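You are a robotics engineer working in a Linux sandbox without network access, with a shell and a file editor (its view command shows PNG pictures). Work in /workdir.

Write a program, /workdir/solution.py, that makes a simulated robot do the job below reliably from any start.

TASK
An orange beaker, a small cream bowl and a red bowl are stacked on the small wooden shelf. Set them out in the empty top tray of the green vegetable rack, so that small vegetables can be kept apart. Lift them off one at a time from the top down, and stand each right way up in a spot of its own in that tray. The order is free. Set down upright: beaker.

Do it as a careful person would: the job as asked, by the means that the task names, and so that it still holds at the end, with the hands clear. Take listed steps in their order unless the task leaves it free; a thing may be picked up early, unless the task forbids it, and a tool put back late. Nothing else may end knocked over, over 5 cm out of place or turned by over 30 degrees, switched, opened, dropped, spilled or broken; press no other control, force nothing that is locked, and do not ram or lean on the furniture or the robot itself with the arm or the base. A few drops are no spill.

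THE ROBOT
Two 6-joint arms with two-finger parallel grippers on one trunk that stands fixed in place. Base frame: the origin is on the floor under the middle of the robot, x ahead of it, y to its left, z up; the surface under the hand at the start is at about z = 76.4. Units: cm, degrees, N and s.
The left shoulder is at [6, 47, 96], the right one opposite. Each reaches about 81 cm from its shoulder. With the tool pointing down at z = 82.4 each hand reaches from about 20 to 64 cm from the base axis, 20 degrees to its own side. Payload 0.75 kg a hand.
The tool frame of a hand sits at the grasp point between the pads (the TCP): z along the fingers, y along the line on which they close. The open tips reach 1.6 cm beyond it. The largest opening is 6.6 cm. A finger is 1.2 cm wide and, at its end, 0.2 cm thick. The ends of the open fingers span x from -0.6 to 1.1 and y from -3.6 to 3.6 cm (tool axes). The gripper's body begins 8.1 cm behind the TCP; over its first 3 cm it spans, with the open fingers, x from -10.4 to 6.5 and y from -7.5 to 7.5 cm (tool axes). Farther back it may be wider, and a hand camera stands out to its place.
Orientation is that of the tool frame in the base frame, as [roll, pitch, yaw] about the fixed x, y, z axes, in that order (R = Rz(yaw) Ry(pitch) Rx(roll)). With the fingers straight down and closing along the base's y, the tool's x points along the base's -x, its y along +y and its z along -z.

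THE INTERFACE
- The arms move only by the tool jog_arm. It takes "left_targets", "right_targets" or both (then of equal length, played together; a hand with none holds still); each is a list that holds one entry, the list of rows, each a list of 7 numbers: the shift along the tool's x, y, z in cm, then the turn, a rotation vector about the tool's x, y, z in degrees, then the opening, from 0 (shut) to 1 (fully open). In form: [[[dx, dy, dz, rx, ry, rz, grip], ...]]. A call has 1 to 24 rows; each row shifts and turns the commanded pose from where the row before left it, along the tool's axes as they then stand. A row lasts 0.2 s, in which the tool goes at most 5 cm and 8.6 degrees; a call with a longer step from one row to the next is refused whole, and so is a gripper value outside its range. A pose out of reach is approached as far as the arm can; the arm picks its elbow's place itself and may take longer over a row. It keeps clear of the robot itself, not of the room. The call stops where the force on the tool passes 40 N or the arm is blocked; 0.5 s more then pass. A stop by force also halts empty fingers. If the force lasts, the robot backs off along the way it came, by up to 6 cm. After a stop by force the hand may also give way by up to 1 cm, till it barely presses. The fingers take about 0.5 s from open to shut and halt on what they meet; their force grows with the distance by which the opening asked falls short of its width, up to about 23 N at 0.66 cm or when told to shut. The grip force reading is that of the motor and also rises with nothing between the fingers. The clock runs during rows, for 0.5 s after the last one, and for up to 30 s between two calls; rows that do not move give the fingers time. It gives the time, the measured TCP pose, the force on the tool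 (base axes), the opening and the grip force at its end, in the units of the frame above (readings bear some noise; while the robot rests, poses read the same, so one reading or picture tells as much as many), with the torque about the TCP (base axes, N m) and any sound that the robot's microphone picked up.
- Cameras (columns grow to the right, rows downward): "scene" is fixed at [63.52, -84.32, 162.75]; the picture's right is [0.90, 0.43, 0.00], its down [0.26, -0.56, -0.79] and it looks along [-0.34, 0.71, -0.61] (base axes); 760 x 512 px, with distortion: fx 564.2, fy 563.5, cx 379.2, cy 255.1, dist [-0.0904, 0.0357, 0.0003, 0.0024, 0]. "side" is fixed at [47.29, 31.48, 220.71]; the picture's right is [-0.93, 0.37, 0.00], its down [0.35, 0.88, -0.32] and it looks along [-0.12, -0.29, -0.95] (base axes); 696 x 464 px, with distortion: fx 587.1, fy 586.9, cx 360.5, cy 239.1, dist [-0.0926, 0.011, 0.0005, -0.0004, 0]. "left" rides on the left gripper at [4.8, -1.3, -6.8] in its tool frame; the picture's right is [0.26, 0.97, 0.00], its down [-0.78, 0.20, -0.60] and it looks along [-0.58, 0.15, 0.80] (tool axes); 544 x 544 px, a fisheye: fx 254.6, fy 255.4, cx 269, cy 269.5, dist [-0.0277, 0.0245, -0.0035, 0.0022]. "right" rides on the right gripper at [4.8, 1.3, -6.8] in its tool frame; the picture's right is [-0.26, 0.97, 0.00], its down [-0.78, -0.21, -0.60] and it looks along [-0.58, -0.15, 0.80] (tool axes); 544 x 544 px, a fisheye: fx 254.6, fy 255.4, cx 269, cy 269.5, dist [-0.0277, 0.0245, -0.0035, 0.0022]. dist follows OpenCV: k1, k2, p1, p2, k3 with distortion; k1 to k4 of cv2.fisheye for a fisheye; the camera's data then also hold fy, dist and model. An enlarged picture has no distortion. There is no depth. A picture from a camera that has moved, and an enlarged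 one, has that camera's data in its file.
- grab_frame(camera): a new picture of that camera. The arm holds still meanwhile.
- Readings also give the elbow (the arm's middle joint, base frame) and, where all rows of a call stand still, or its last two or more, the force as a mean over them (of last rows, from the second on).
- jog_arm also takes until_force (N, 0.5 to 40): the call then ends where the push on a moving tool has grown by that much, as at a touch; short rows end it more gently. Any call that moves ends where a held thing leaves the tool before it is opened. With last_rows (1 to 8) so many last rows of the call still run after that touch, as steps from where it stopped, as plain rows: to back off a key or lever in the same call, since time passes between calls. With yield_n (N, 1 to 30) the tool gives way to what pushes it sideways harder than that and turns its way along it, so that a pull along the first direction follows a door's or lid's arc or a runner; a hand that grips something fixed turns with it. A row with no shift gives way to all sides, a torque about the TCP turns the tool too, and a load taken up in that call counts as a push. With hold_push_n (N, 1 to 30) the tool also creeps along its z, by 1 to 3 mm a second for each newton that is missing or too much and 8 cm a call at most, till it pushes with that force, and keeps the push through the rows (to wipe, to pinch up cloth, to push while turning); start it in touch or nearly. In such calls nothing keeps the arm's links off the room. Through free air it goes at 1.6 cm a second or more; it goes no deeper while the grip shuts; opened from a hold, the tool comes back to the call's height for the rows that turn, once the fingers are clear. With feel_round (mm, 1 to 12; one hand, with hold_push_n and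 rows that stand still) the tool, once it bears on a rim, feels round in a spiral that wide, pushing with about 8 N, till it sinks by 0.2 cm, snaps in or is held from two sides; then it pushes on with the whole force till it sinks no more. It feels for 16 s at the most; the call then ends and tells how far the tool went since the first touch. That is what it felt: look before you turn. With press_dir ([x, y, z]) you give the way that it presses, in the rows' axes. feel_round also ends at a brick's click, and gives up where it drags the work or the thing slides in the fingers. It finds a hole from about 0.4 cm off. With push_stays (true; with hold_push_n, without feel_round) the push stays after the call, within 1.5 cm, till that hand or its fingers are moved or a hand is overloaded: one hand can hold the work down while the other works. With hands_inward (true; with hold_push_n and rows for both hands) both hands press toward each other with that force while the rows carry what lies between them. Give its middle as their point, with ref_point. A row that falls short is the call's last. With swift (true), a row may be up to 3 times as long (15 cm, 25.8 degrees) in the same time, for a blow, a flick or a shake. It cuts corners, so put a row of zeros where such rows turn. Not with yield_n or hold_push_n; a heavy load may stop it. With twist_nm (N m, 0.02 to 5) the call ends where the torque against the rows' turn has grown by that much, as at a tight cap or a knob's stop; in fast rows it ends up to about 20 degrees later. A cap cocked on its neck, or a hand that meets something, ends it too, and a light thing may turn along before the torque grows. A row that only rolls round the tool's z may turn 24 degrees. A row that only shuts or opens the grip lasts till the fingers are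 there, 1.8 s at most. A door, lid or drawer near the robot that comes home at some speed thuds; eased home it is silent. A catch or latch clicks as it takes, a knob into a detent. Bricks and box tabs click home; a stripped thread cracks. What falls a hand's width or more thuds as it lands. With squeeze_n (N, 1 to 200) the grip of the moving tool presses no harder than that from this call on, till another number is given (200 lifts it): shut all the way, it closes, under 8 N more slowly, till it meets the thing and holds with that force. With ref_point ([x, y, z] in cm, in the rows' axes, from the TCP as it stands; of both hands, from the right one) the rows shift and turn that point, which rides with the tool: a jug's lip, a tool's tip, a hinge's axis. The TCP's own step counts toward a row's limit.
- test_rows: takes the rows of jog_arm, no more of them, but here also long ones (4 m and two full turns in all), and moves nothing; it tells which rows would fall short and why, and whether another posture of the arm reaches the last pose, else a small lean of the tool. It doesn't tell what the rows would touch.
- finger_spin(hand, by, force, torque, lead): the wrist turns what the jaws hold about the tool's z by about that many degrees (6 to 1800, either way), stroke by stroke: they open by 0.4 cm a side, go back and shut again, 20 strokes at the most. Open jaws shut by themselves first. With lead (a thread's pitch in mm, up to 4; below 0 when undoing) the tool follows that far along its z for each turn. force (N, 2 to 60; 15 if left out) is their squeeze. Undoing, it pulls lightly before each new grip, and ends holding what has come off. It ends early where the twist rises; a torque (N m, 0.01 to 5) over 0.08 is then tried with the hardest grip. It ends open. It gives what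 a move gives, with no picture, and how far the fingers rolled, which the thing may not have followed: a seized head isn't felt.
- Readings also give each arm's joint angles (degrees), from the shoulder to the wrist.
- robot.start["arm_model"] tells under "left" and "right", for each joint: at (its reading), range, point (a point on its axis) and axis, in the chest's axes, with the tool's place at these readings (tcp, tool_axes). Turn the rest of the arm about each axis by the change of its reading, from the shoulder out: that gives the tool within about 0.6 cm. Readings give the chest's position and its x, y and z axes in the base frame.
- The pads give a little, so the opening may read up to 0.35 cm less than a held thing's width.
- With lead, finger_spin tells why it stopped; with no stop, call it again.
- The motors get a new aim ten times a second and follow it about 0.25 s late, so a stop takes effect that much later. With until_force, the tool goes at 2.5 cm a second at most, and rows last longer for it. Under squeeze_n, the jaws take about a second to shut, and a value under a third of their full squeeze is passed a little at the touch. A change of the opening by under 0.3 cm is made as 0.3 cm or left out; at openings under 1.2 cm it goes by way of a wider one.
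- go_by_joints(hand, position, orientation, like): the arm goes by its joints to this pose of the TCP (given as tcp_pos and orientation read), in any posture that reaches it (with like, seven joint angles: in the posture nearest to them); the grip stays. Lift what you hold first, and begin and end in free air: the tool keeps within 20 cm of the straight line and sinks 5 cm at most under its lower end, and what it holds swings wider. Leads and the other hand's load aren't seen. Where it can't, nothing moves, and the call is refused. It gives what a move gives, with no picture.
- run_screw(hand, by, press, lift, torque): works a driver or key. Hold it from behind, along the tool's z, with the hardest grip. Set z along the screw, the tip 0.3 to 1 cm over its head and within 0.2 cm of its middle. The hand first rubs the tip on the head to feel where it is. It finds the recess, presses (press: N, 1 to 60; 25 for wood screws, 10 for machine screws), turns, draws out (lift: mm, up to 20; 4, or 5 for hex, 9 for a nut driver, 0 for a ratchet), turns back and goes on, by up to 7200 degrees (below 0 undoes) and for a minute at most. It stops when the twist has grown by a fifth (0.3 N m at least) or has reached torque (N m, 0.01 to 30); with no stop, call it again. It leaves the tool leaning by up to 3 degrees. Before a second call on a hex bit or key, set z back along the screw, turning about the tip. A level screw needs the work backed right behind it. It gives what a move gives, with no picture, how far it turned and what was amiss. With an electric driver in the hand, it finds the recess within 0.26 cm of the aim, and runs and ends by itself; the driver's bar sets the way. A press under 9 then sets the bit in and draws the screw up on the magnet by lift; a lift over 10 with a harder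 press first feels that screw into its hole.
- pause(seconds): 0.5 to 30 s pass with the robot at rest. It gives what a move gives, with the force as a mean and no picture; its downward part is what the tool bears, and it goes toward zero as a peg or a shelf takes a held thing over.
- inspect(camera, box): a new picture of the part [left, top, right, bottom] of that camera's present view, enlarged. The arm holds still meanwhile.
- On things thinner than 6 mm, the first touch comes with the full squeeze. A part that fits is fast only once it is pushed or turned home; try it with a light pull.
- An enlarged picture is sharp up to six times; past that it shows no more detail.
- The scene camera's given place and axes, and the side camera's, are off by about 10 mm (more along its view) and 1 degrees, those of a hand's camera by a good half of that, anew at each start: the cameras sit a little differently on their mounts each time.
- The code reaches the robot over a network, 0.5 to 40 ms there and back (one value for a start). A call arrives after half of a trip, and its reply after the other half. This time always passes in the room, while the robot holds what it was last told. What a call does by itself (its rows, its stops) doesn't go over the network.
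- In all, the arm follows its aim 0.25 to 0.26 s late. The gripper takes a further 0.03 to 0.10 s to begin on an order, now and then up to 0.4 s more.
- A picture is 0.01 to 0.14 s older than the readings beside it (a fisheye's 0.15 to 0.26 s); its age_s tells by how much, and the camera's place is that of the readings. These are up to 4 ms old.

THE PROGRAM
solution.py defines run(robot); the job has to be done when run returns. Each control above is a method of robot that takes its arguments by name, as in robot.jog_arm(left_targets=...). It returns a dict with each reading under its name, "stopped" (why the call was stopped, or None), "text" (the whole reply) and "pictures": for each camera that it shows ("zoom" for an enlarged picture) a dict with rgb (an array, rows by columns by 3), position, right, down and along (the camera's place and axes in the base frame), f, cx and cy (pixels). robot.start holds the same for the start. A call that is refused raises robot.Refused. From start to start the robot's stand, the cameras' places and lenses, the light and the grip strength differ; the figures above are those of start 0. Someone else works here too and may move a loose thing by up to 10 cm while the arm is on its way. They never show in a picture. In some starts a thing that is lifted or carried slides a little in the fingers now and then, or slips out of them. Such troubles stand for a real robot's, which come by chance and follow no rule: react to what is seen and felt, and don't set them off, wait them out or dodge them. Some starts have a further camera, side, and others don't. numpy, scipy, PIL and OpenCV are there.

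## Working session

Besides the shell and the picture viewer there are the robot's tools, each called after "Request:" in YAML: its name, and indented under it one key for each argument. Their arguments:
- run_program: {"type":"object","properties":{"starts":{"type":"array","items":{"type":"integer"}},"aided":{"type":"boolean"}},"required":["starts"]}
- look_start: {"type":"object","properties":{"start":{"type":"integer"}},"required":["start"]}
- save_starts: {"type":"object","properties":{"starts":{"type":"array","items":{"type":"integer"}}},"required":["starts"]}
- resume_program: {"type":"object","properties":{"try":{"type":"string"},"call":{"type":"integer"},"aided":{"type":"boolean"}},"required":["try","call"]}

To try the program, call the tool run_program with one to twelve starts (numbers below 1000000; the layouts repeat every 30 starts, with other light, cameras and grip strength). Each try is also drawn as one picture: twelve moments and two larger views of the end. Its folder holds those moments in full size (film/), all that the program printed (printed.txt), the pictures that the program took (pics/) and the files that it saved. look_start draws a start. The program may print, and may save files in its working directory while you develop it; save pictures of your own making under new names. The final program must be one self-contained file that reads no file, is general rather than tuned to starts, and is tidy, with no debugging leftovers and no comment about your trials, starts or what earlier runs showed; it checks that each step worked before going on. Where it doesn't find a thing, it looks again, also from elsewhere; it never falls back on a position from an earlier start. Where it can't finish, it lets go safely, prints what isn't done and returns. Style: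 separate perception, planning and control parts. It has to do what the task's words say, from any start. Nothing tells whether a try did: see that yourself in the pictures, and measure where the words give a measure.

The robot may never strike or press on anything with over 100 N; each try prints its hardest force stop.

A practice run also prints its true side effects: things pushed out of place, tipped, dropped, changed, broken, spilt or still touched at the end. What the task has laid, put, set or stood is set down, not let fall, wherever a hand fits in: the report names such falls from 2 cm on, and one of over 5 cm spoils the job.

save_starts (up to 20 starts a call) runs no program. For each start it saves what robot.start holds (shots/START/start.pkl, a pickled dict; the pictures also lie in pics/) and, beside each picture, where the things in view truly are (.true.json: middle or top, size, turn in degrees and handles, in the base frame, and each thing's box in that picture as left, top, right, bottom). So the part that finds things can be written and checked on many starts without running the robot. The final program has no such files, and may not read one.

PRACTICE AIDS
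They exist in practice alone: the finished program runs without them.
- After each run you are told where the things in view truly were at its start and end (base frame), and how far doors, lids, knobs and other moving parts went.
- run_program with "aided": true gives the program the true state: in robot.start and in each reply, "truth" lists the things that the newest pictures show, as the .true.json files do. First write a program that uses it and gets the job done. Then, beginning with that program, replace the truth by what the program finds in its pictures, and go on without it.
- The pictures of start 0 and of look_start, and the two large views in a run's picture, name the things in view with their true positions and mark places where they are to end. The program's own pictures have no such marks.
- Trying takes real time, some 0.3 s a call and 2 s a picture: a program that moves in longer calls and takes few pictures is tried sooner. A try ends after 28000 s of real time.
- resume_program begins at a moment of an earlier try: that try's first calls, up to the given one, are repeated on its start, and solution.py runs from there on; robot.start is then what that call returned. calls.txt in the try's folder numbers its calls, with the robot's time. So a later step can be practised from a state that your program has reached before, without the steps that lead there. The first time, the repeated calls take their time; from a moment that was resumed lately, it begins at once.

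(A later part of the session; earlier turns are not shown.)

```bash
cd /workdir && ls && wc -l src/*.py && cat src/00_head.py src/10_perception.py
```

```text
__pycache__
build.sh
desc.py
desc2.py
desc3.py
dev_desc.py
dev_stub.py
devlib.py
f1.py
final_v0.py
finger.pkl
fp.py
harness.py
held.py
held2.py
kin.py
lg.sh
mont.py
moved.py
pics
reg.py
rel.py
rim0.py
runs
shots
show.py
slide.py
sol.py
solution.py
spot.py
spot2.py
spot_ev.pkl
src
src_bak1
src_bak2
src_bak3
start0
t1.py
t10.py
t11.py
t12.py
t13.py
t14.py
t15.py
t16.py
t17.py
t18.py
t19.py
t2.py
t20.py
t21.py
t22.py
t23.py
t24.py
t25.py
t26.py
t27.py
t28.py
t3.py
t4.py
t5.py
t6.py
t7.py
t8.py
t9.py
tools_list.py
v
  225 src/00_head.py
  421 src/10_perception.py
   66 src/12_tray.py
  412 src/20_planning.py
  128 src/30_control.py
  342 src/40_job.py
 1594 total
"""Unstack a beaker and two bowls from a shelf and stand them apart in the top tray of a rack.

Lengths are in cm and positions in the robot's base frame unless a name says otherwise.
"""
from copy import copy
from dataclasses import dataclass, replace
from itertools import product

import cv2
import numpy as np
from scipy.spatial.transform import Rotation

UP = np.array([0.0, 0.0, 1.0])
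HANDS = ("left", "right")


# ======================================================================================
# What is known beforehand: the make of the things and of the hand
# ======================================================================================

@dataclass(frozen=True)
class Ware:
    """A round, open vessel. Colour features are weights on R, G and B."""
    name: str
    radius: float        # to the middle of the rim's band
    half_band: float     # half the width of that band
    height: float
    stack_height: float  # of its rim over the shelf, as it stands in the stack
    foot_radius: float
    flare: float         # degrees between the wall under the rim and the axis
    bite: float          # how far under the rim the fingertips hold it
    inner_edge: tuple    # the feature that rises from the inside to the rim
    outer_edge: tuple    # the feature that rises from the outside to the rim


BEAKER = Ware("beaker", 3.52, 0.08, 10.0, 11.4, 2.85, 4.0, 2.6, (2.2, 0, 0), (3.0, -1.6, -0.7))
CREAM = Ware("cream bowl", 5.83, 0.11, 5.6, 6.2, 3.2, 12.0, 2.2, (4.5, 3.5, -7.6), (2.4, 0.6, -1.6))
RED = Ware("red bowl", 7.25, 0.11, 6.1, 6.1, 4.0, 12.0, 2.5, (1.5, -2.5, -0.5), (2.5, -2.5, 0))
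TOP_DOWN = (BEAKER, CREAM, RED)

TRAY_HALF = np.array([27.2, 14.2])   # half the length and width of the walls' top
TRAY_WALL = 6.6                      # height of the walls over the tray's floor
TRAY_SIDE = 1.2                      # how much farther in their foot lies
TRAY_POST = 11.0                     # height of the corner posts over it
WORK_HEIGHT = 76.4                   # rough height of the surface in front of the robot

CLUTTER = ((9.5, 10.0, 18.0), (15.0, 7.0, 37.0))    # behind the stack the hand keeps out from so far on, up to so high

SHOULDERS = {"left": np.array([6.0, 47.0, 96.0]), "right": np.array([6.0, -47.0, 96.0])}
UPPER_ARM, FOREARM, WRIST_TO_TCP = (5.95, 30.0), 30.0, 19.98
JOINT_RANGES = np.array([[-170, 170], [-100, 66], [30, 170], [-168, 168], [12, 122], [-168, 168]])
JOINT_PLAY = np.array([0.1, 0.9, 0.35, 0.1, 0.2, 0.05])    # degrees by which friction holds each joint back
ROBOT_PLATE = (20.0, 85.0)           # its front and its top
WARE_SIDE = {"left": 1, "right": -1}     # the side, along the tool's y, toward which the hand's camera looks

CAMERA_PLACES = {"left": (4.8, -1.3, -6.8), "right": (4.8, 1.3, -6.8)}

FULL_GAP = 6.6
PINCH_GAP = 2.2
TIGHT_GAP = 1.35
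EMPTY_GAP = 0.12
FREE_RISE = 3.0
ROUNDS = 12
LOOK_RISE = 7.0
LIP = 0.13
UPRIGHT = 12.0
HOMES = (-19.0, -4.5, 15.0)          # spots along the tray toward the shelf, in the order of TOP_DOWN
TIP_Z = 1.63                         # the fingertips, in the tool's axes
TIP_X = (-0.05, 0.92)
TIP_THICKNESS = 0.23
EDGE_SLOPES = (-0.36, 0.20)          # widening of a finger along x, per cm back from its tip
PAD_SLOPE, BACK_SLOPE = 0.10, 0.44   # the same for its inner and outer face, along y


# ======================================================================================
# Geometry
# ======================================================================================

def unit(v):
    v = np.asarray(v, float)
    return v / np.linalg.norm(v, axis=-1, keepdims=True)


def ramp(x, low, high):
    """0 up to low, 1 from high on, linear between."""
    return np.clip((x - low) / (high - low), 0.0, 1.0)


def turn(vector):
    """Matrix of a rotation vector in radians."""
    return Rotation.from_rotvec(vector).as_matrix()


def turn_vector(matrix):
    return Rotation.from_matrix(matrix).as_rotvec()


def turn_between(a, b):
    """The least rotation that takes direction a to direction b."""
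    axis = np.cross(a, b)
    size = np.linalg.norm(axis)
    return np.eye(3) if size < 1e-9 else turn(axis / size * np.arctan2(size, a @ b))


def angle_between(a, b):
    return float(np.degrees(np.arccos(np.clip(unit(a) @ unit(b), -1.0, 1.0))))


def heading(degrees):
    return np.array([np.cos(np.radians(degrees)), np.sin(np.radians(degrees)), 0.0])


def bearing(v):
    return float(np.degrees(np.arctan2(v[1], v[0])))


def wrapped(degrees):
    return (degrees + 180.0) % 360.0 - 180.0


def flat(v):
    return np.array([v[0], v[1], 0.0])


def spokes(normal, count):
    """Unit vectors all round a normal; (..., 3) gives (..., count, 3)."""
    normal = np.asarray(normal, float)
    helper = np.where(np.abs(normal[..., 1:2]) < 0.9, [0.0, 1.0, 0.0], [0.0, 0.0, 1.0])
    u = unit(np.cross(helper, normal))
    v = np.cross(normal, u)
    angles = np.linspace(0, 2 * np.pi, count, endpoint=False)[:, None]
    return np.cos(angles) * u[..., None, :] + np.sin(angles) * v[..., None, :]


@dataclass(frozen=True)
class Pose:
    pos: np.ndarray
    rot: np.ndarray

    def apply(self, points):
        return np.asarray(points, float) @ self.rot.T + self.pos

    def local(self, points):
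        return (np.asarray(points, float) - self.pos) @ self.rot

    def __matmul__(self, other):
        return Pose(self.apply(other.pos), self.rot @ other.rot)

    def inverse(self):
        return Pose(-self.rot.T @ self.pos, self.rot.T)

    def shifted(self, by):
        return Pose(self.pos + by, self.rot)

    def turned(self, matrix, about=None):
        """Turned in the base's axes about a point (its own origin if none is given)."""
        about = self.pos if about is None else about
        return Pose(about + matrix @ (self.pos - about), matrix @ self.rot)

    def toward(self, other, part):
        swing = turn_vector(self.rot.T @ other.rot)
        return Pose(self.pos + part * (other.pos - self.pos), self.rot @ turn(part * swing))

    def distance(self, other):
        """(cm, degrees) to another pose."""
        return (float(np.linalg.norm(other.pos - self.pos)),
                float(np.degrees(np.linalg.norm(turn_vector(self.rot.T @ other.rot)))))


def axes_from(z, y):
    z = unit(z)
    y = unit(y - z * (y @ z))
    return np.column_stack([np.cross(y, z), y, z])


@dataclass(frozen=True)
class Rim:
    """A ware's pose: the middle of its rim and its axis, which points out of the opening."""
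    ware: Ware
    centre: np.ndarray
    axis: np.ndarray
    support: float = 0.0    # share of the rim in sight that shows a rim
    extent: float = 0.0     # share of the whole rim that does

    @property
    def tilt(self):
        return angle_between(self.axis, UP)

    @property
    def middle(self):
        return self.centre - self.ware.height / 2 * self.axis

    @property
    def bottom(self):
        """The height of the ware's lowest point."""
        return float(ware_points(self)[:, 2].min())

    def steadied(self):
        """Taken as upright unless it clearly leans."""
        return self if self.tilt > UPRIGHT else replace(self, axis=UP)

    def moved(self, pose):
        return replace(self, centre=pose.apply(self.centre), axis=pose.rot @ self.axis)


def ware_points(rim):
    """Points round a ware's rim, belly and foot, in the axes in which the rim is given."""
    ware, ring = rim.ware, spokes(rim.axis, 16)
    levels = ((0.0, ware.radius + ware.half_band), (0.65, (2 * ware.radius + ware.foot_radius) / 3), (1.0, ware.foot_radius))
    return np.concatenate([rim.centre - depth * ware.height * rim.axis + radius * ring for depth, radius in levels])


@dataclass(frozen=True)
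class Tray:
    """The tray's pose: origin in the middle of its floor, x along its length, z up."""
    pose: Pose

    @property
    def floor(self):
        return float(self.pose.pos[2])

    def margin(self, point):
        """How far a point lies inside the walls, seen from above."""
        return np.min(TRAY_HALF - np.abs(self.pose.local(point)[..., :2]), axis=-1)


# ======================================================================================
# Perception
# ======================================================================================

def camera_pose(picture):
    axes = np.column_stack([picture[key] for key in ("right", "down", "along")])
    return Pose(np.array(picture["position"], float), Rotation.from_matrix(axes).as_matrix())


def white_gains(rgb):
    """Factors on R, G and B that make a picture's light, nearly grey parts grey."""
    colours = rgb[::4, ::4].reshape(-1, 3) + 15.0
    hues = np.log(colours[(colours.min(axis=1) > 90) & (colours.max(axis=1) < 262)])
    hues -= hues.mean(axis=1, keepdims=True)
    cast = np.zeros(3)
    for tolerance in (0.25, 0.12, 0.08):
        greys = hues[np.linalg.norm(hues - cast, axis=1) < tolerance]
        cast = np.median(greys, axis=0) if len(greys) > 200 else cast
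    return np.exp(-cast).astype(np.float32)


class View:
    """A picture with its camera: projection, rays and colours."""

    def __init__(self, picture, gains=None):
        self.rgb = picture["rgb"]
        gains = white_gains(self.rgb) if gains is None else gains
        self.smooth = cv2.GaussianBlur((self.rgb.astype(np.float32) + 15) * gains, (0, 0), 0.6)
        self.pose = camera_pose(picture)
        self.focal = np.array([picture["f"], picture.get("fy", picture["f"])], float)
        self.middle = np.array([picture["cx"], picture["cy"]], float)
        self.model = picture.get("model")
        self.dist = picture.get("dist")
        self.clear = np.zeros(self.rgb.shape[:2], np.uint8)
        self.clear[2:-2, 2:-2] = 1
        if self.model == "fisheye":
            rows, columns = np.indices(self.clear.shape)
            reach = np.hypot(columns - self.middle[0], rows - self.middle[1])
            self.clear[reach > 1.08 * self.focal[0]] = 0

    def _bend(self, r2):
        if self.model == "fisheye":
            k = self.dist
            return 1 + r2 * (k[0] + r2 * (k[1] + r2 * (k[2] + r2 * k[3])))
        if self.model == "radial":
            r2 = np.minimum(r2, 1.0)
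            return 1 + r2 * (self.dist[0] + r2 * (self.dist[1] + r2 * self.dist[4]))
        return np.ones_like(r2)

    def project(self, points, pose=None):
        local = (pose or self.pose).local(points)
        xy, z = local[..., :2], local[..., 2:]
        if self.model == "fisheye":
            off = np.linalg.norm(xy, axis=-1, keepdims=True) + 1e-9
            xy = xy * np.minimum(np.arctan2(off, z), 1.7) / off
        else:
            xy = xy / np.maximum(z, 1e-3)
        return xy * self._bend(np.sum(xy ** 2, axis=-1, keepdims=True)) * self.focal + self.middle

    def rays(self, pixels):
        bent = (np.asarray(pixels, float) - self.middle) / self.focal
        xy = bent
        for _ in range(6):
            xy = bent / self._bend(np.sum(xy ** 2, axis=-1, keepdims=True))
        off = np.linalg.norm(xy, axis=-1, keepdims=True) + 1e-9
        angle = off if self.model == "fisheye" else np.arctan(off)
        return np.concatenate([xy / off * np.sin(angle), np.cos(angle)], axis=-1) @ self.pose.rot.T

    def colours(self, pixels):
        """R, G and B at any array of pixel positions."""
        listed = np.clip(pixels, -10, 1e4).reshape(-1, 2).astype(np.float32)
        padded = np.concatenate([listed, np.zeros((-len(listed) % 512, 2), np.float32)])
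        values = cv2.remap(self.smooth, padded.reshape(-1, 512, 2), None, cv2.INTER_LINEAR,
                           borderMode=cv2.BORDER_REPLICATE)
        return values.reshape(-1, 3)[:len(listed)].reshape(*pixels.shape[:-1], 3)

    def shows(self, pixels):
        """Whether pixel positions lie in the picture and are not hidden."""
        rows, columns = self.clear.shape
        u = np.clip(np.rint(pixels[..., 0]), 0, columns - 1).astype(int)
        v = np.clip(np.rint(pixels[..., 1]), 0, rows - 1).astype(int)
        return self.clear[v, u] > 0

    def hide(self, points):
        """Marks what lies behind the convex hull of some points as hidden."""
        points = points[self.pose.local(points)[:, 2] > 0.1]
        if len(points) >= 3:
            hull = cv2.convexHull(np.clip(self.project(points), -2e4, 2e4).astype(np.int32))
            cv2.fillConvexPoly(self.clear, hull, 0)
            cv2.polylines(self.clear, [hull], True, 0, 5)


def red_over_green(colours):
    return np.log(colours[..., 0] / colours[..., 1])


def green_over_blue(colours):
    return np.log(colours[..., 1] / colours[..., 2])


def rim_coloured(ware, colours):
    """From 0 to 1: how well colours suit a ware's rim."""
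    a, b = red_over_green(colours), green_over_blue(colours)
    if ware is BEAKER:
        return ramp(a, 0.15, 0.28) * ramp(b, 0.12, 0.25)
    if ware is CREAM:
        return ramp(a, -0.25, -0.12) * (1 - ramp(a, 0.2, 0.3)) * (1 - ramp(b, 0.5, 0.7)) * (1 - ramp(a - b, 0.0, 0.08))
    return ramp(a, 0.1, 0.2) * ramp(a - b, -0.05, 0.05)


def lining_coloured(ware, colours):
    """The same for its inside, which is orange in the beaker and white in the bowls."""
    a, b = red_over_green(colours), green_over_blue(colours)
    if ware is BEAKER:
        return ramp(a, 0.2, 0.3) * ramp(b, 0.15, 0.3)
    return ramp(a, -0.25, -0.15) * (1 - ramp(a, 0.25, 0.4)) * (1 - ramp(b, 0.3, 0.45))


def greenness(colours):
    return ramp(-red_over_green(colours), 0.2, 0.4) * ramp(green_over_blue(colours), 0.0, 0.12)


def across(pixels, beside):
    """Unit normals of a line in the picture, given points on it and points a little further along it."""
    along = unit(beside - pixels + 1e-9)
    return np.stack([along[..., 1], -along[..., 0]], axis=-1)


def best_offsets(pixels, normals, reach, evidence):
    """Slides points along their normals to where evidence(points, normals) is highest."""
    offsets = np.linspace(-reach, reach, int(min(8 * reach, 60)) + 1)
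    scores = evidence(pixels[:, None] + offsets[:, None] * normals[:, None], normals[:, None])
    best = (scores - 1e-3 * np.abs(offsets)).argmax(axis=1)
    return pixels + offsets[best, None] * normals, scores.max(axis=1)


def fit_edges(predict, start, spread, found, normals, weights, scale):
    """Robust Gauss-Newton fit of parameters (prior: 0 +- spread) to edge points in a picture."""
    x = np.array(start, float)
    for _ in range(4):
        pixels = predict(x)
        errors = np.sum((pixels - found) * normals, axis=1)
        slopes = np.stack([np.sum((predict(x + 1e-4 * step) - pixels) * normals, axis=1) / 1e-4
                           for step in np.eye(len(x))], axis=1)
        w = weights / (1 + (errors / scale) ** 2)
        x -= np.linalg.solve(slopes.T @ (slopes * w[:, None]) + np.diag(spread ** -2.0),
                             slopes.T @ (errors * w) + x / spread ** 2)
    return x, np.sum((predict(x) - found) * normals, axis=1)


# ---- The hand camera's place on its mount, from the outline of the fingers -------------

def finger_point(side, gap, back, edge, outer):
    """A point on one of a finger's long edges, so far back from its tip (tool axes)."""
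    y = TIP_THICKNESS + BACK_SLOPE * back if outer else PAD_SLOPE * back
    return np.array([TIP_X[edge] + EDGE_SLOPES[edge] * back, side * (gap / 2 + y), TIP_Z - back])


def finger_hull(side, gap):
    wedge = [finger_point(side, gap, back, edge, outer)
             for back in np.linspace(0, 5.5, 12) for edge in (0, 1) for outer in (False, True)]
    return np.array(wedge)


def finger_root(side, gap):
    return np.array([[x, side * (gap / 2 + y), z] for x in np.linspace(-2.6, 3.0, 5)
                     for y in (0.55, 1.6, 2.7) for z in (-3.7, -5.0, -7.5)])


def finger_outline(gap):
    """Points on the fingers' outline as the hand camera sees it, with the way that it runs."""
    points, ways = [], []
    for side in (-1, 1):
        lines = [((0, 1, True), (3.0, 1, True), 14), ((0, 0, False), (0, 1, False), 4),
                 ((4.5, 0, False), (0, 0, False), 14)]
        for first, last, count in lines:
            a, b = finger_point(side, gap, *first), finger_point(side, gap, *last)
            points += [a + part * (b - a) for part in np.arange(1, count + 1) / (count + 1)]
            ways += [side * unit(b - a)] * count
    return np.array(points), np.array(ways)


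def fit_camera_mount(view, nominal, gap):
    """The camera's pose in the tool's axes, and the share of the fingers' outline that agrees with it."""
    points, ways = finger_outline(gap)

    def mount(x):
        return Pose(nominal.pos + x[:3], turn(x[3:]) @ nominal.rot)

    def light(pixels):
        return view.colours(pixels).max(axis=-1)

    def normals_for(pose):
        return across(view.project(points, pose), view.project(points + 0.01 * ways, pose))

    steps = np.arange(-2.1, 2.11, 0.15)
    shifts = np.stack(np.meshgrid(steps, steps[5:-5], steps), axis=-1).reshape(-1, 1, 3)
    pixels, normals = view.project(points[::2] - shifts, nominal), normals_for(nominal)[::2]
    contrast = np.log(light(pixels + 3.5 * normals) / light(pixels - 3.5 * normals))
    x = np.r_[shifts[np.clip(contrast, -0.3, 0.6).mean(axis=1).argmax(), 0], 0, 0, 0]
    spread = np.r_[np.full(3, 0.8), np.radians(np.full(3, 0.4))]
    for reach in (6, 3, 2):
        normals = normals_for(mount(x))
        found, strength = best_offsets(view.project(points, mount(x)), normals, reach,
                                       lambda p, n: light(p + 0.7 * n) - light(p - 0.7 * n))
        x, errors = fit_edges(lambda x: view.project(points, mount(x)), x, spread, found, normals,
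                              ramp(strength, 3, 10), reach / 3)
    return mount(x), float(np.mean((np.abs(errors) < 1) & (strength > 4)))


# ---- Rims ---------------------------------------------------------------------------------

def rim_evidence(view, ware, pixels, normals, half, slack=0.0):
    """How much the picture looks like the ware's rim at some pixels; normals point outward."""
    band, step = view.colours(pixels), 0.75 + 0.2 * half + slack

    def rise(side, feature):
        change = view.colours(pixels + side * (half - step) * normals) - view.colours(pixels + side * (half + step) * normals)
        return np.tanh(change @ np.array(feature, np.float32) / band.max(axis=-1))

    lining = view.colours(pixels - (half + step + 1.0) * normals)
    suits = lining_coloured(ware, lining) * (0.4 + 0.6 * rim_coloured(ware, band))
    return suits * (rise(-1, ware.inner_edge) + rise(1, ware.outer_edge))


def band_across(pixels, outer):
    """Outward normals and half widths of a rim's band, from pixels round its middle and round its outer edge."""
    normals = across(np.roll(pixels, 1, axis=-2), np.roll(pixels, -1, axis=-2))
    half = np.sum((outer - pixels) * normals, axis=-1, keepdims=True)
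    return normals * np.where(half < 0, -1, 1), np.maximum(np.abs(half), 0.8)


def refine_rim(view, guess, axis_spread, reaches, pads=None):
    """Fits a rim to the picture from a guess, to which axis_spread (degrees) ties its axis.

    Given the pose of pads that hold the rim, it may slide and turn between them, but not leave them.
    """
    ware = guess.ware
    tilts, ring = spokes(guess.axis, 4)[:2], spokes(guess.axis, 120)
    frame = pads or Pose(guess.centre, np.eye(3))
    spread = np.r_[(1.0, 0.03, 1.0) if pads else (10.0, 10.0, 10.0), np.full(2, np.radians(axis_spread))]

    def motion(x):
        return Pose(np.zeros(3), np.eye(3)).turned(turn(x[3:] @ tilts), frame.pos).shifted(frame.rot @ x[:3])

    def predict(x, radius=ware.radius):
        return view.project(motion(x).apply(guess.centre + radius * ring))

    x = np.zeros(5)
    for reach in reaches:
        pixels = predict(x)
        normals, half = band_across(pixels, predict(x, ware.radius + ware.half_band))
        found, strength = best_offsets(pixels, normals, reach, lambda p, n: rim_evidence(view, ware, p, n, half[:, None]))
        in_sight = view.shows(pixels)
        x, errors = fit_edges(predict, x, spread, found, normals,
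                              in_sight * ramp(strength, 0.12, 0.45), max(reach / 3, 0.7))
    agrees = in_sight & (np.abs(errors) < np.maximum(1.0, 0.5 * half.ravel())) & (strength > 0.2)
    coloured = rim_coloured(ware, view.colours(found - 0.5 * normals))[agrees].sum() / max(agrees.sum(), 1)
    rim = guess.moved(motion(x))
    looked_into = ramp(unit(view.pose.pos - rim.centre) @ rim.axis, 0.15, 0.25)
    support = agrees.sum() / max(in_sight.sum(), 1) * ramp(coloured, 0.1, 0.35) * looked_into
    return replace(rim, support=float(support), extent=float(agrees.mean()))


def rim_pixels(view, ware):
    """Pixels that could lie on the ware's rim, with the outward direction at each."""
    pixels, outward = [], []
    for feature, sign in ((ware.inner_edge, 1), (ware.outer_edge, -1)):
        image = view.smooth @ np.array(feature, np.float32)
        dx, dy = (100 * cv2.Sobel(image, cv2.CV_32F, *order) / view.smooth.max(axis=-1) for order in ((1, 0), (0, 1)))
        edges = cv2.Canny(dx.astype(np.int16), dy.astype(np.int16), 60, 130, L2gradient=True)
        v, u = np.nonzero((edges > 0) & (view.clear > 0))
        rising = unit(np.stack([dx[v, u], dy[v, u]], axis=1) + 1e-9)
        pixels.append(np.stack([u, v], axis=1) + rising)
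        outward.append(sign * rising)
    pixels, outward = np.concatenate(pixels), np.concatenate(outward)
    if len(pixels) == 0:
        return pixels, outward
    keep = rim_evidence(view, ware, pixels, outward, 1.0) * rim_coloured(ware, view.colours(pixels)) > 0.25
    return pixels[keep], outward[keep]


def propose_rims(view, ware, pixels, outward, axis, plausible, rng, trials=60000):
    """Middles of rims with a given axis that run through three of the pixels, the way they face."""
    u, v = spokes(axis, 4)[:2]

    def on_plane(points):
        rays = view.rays(points)
        depth = np.maximum(-rays @ axis, 0.05)
        return (rays @ u + 1j * (rays @ v)) / depth

    points = on_plane(pixels)
    facing = on_plane(pixels + outward) - points
    along = on_plane(pixels + outward[:, ::-1] * [1, -1]) - points
    normal = 1j * along / np.abs(along)
    normal *= np.sign((normal.conj() * facing).real)

    def fits(index, middle):
        spoke = points[index] - middle
        return (normal[index].conj() * spoke).real > 0.95 * np.abs(spoke)

    i, j = rng.integers(len(points), size=(2, trials))
    chord = points[j] - points[i]
    spread = normal[j] - normal[i]
    keep = (np.abs(spread) > 0.5) & ((chord.conj() * spread).real > 0.97 * np.abs(chord) * np.abs(spread))
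    i, j = np.repeat(i[keep], 40), np.repeat(j[keep], 40)
    k = rng.integers(len(points), size=len(i))
    a, b = points[j] - points[i], points[k] - points[i]
    area = (a.conj() * b).imag
    keep = np.abs(area) > 0.2 * np.abs(a) * np.abs(b)
    i, j, k, a, b, area = i[keep], j[keep], k[keep], a[keep], b[keep], area[keep]
    middle = points[i] + (np.abs(a) ** 2 * b - np.abs(b) ** 2 * a) / (2j * area)
    keep = fits(i, middle) & fits(j, middle) & fits(k, middle)
    middle, size = middle[keep], np.abs(points[i] - middle)[keep]
    ways = middle.real[:, None] * u + middle.imag[:, None] * v - axis
    centres = view.pose.pos + ways * (ware.radius / size)[:, None]
    return centres[plausible(centres)][:1500]


def find_rim(view, ware, axes, plausible, axis_spread=8.0):
    """The best rim of a ware with its axis near one of those given and a plausible middle, or None."""
    pixels, outward = rim_pixels(view, ware)
    if len(pixels) < 30:
        return None
    rng = np.random.default_rng(0)
    proposals = []
    for axis in axes:
        centres = propose_rims(view, ware, pixels, outward, axis, plausible, rng)
        if len(centres):
            ring, outer = (view.project(centres[:, None] + radius * spokes(axis, 40))
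                           for radius in (ware.radius, ware.radius + ware.half_band))
            normals, half = band_across(ring, outer)
            scores = (rim_evidence(view, ware, ring, normals, half, 0.4) * view.shows(ring)).clip(0, 0.8).mean(axis=1)
            proposals += [(scores[n], Rim(ware, centres[n], axis)) for n in np.argsort(-scores)[:150]]
    tried, fitted = [], []
    for _, guess in sorted(proposals, key=lambda entry: -entry[0]):
        if len(tried) < 6 and all(np.linalg.norm(guess.centre - other) > 1.0 for other in tried):
            tried.append(guess.centre)
            fitted.append(refine_rim(view, guess, axis_spread, (8, 5, 3, 2)))
    fitted = [rim for rim in fitted if plausible(rim.centre)]
    return max(fitted, key=lambda rim: rim.extent * rim.support, default=None)


def within(point, reach, rise):
    """A test for places no farther than reach from a point sideways, nor than rise in height."""
    return lambda places: (np.linalg.norm((places - point)[..., :2], axis=-1) < reach) & (np.abs((places - point)[..., 2]) < rise)


def standing_in(tray, ware):
    """The same for the rim of a ware that stands on the tray's floor."""
    return lambda places: (tray.margin(places) > ware.radius - 2) & (np.abs(places[..., 2] - tray.floor - ware.height) < 3)


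def convincing(rim):
    return rim is not None and rim.support > 0.6 and rim.extent > 0.22


def plain(rim):
    """Whether so much of a rim shows that its place is beyond doubt."""
    return rim is not None and rim.support > 0.8 and rim.extent > 0.5


def best_of(rims):
    return max(filter(convincing, rims), key=lambda rim: rim.support ** 2 * rim.extent, default=None)


def sight_rim(view, guess, plausible, axis_spread=6.0):
    """A ware's rim at a plausible place, first looked for where it is expected; None if there is none."""
    rims = [refine_rim(view, guess, axis_spread, (10, 6, 3, 2))]
    if rims[0].support < 0.85 or not convincing(rims[0]) or not plausible(rims[0].centre):
        rims.append(find_rim(view, guess.ware, [guess.axis], plausible, axis_spread))
    return best_of(rim for rim in rims if rim and plausible(rim.centre))


def sight_stack(view, wares, foot):
    """The rims of some wares, from the top down, near the foot of a stack. Those under a ware may be hidden by it."""
    rims = []
    for ware in wares:
        expected = foot + ware.stack_height * UP
        rim = sight_rim(view, Rim(ware, expected, UP), within(expected, 25.0, 6.0))
        if rim:
            view.hide(ware_points(rim))
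            rims.append(rim)
        elif rims:
            rims.append(Rim(ware, rims[-1].centre + (ware.stack_height - rims[-1].ware.stack_height) * UP, UP))
    return rims


def sight_fallen(view, ware, ground):
    """The rim of a ware that leans or lies on its side near a point on the ground; None if there is none."""
    axes = [np.cos(tilt) * UP + np.sin(tilt) * spoke for tilt in np.radians([20, 40, 60, 80, 95])
            for spoke in spokes(UP, round(18 * np.sin(tilt)))]
    rim = find_rim(view, ware, axes, within(ground + 7.0 * UP, 25.0, 6.0), 12.0)
    return rim if plain(rim) else None


def pinch_point(held):
    """Where a rim, given in the tool's axes, passes between the fingers."""
    ring = held.centre + held.ware.radius * spokes(held.axis, 180)
    return ring[np.argmin(np.hypot(ring[:, 0] - np.mean(TIP_X), ring[:, 1]) + 0.1 * np.abs(ring[:, 2]))]


def between_fingers(held, gap=0.0):
    _, y, z = pinch_point(held)
    return abs(y) < max(0.9, gap / 2 + 0.3) and -3.0 < z < TIP_Z


def sight_held(view, tool, held):
    """The rim of a held ware, in the tool's axes like the guess; None if it isn't seen between the fingers."""
    def fitted(guess):
        pinch = pinch_point(guess)
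        offset = np.array([0.0, -LIP * np.sign(guess.centre[1]) - pinch[1], 0.0])
        guess = replace(guess, centre=guess.centre + offset).moved(tool)
        return refine_rim(view, guess, 12.0, (10, 6, 3, 2), Pose(tool.apply(pinch + offset), tool.rot)).moved(tool.inverse())

    rims = [fitted(held)]
    if rims[0].support < 0.85:
        found = find_rim(view, held.ware, [tool.rot @ held.axis], within(tool.apply(held.centre), 4.0, 4.0), 12.0)
        rims += [fitted(found.moved(tool.inverse()))] if found else []
    return best_of(rim for rim in rims if between_fingers(rim))
```

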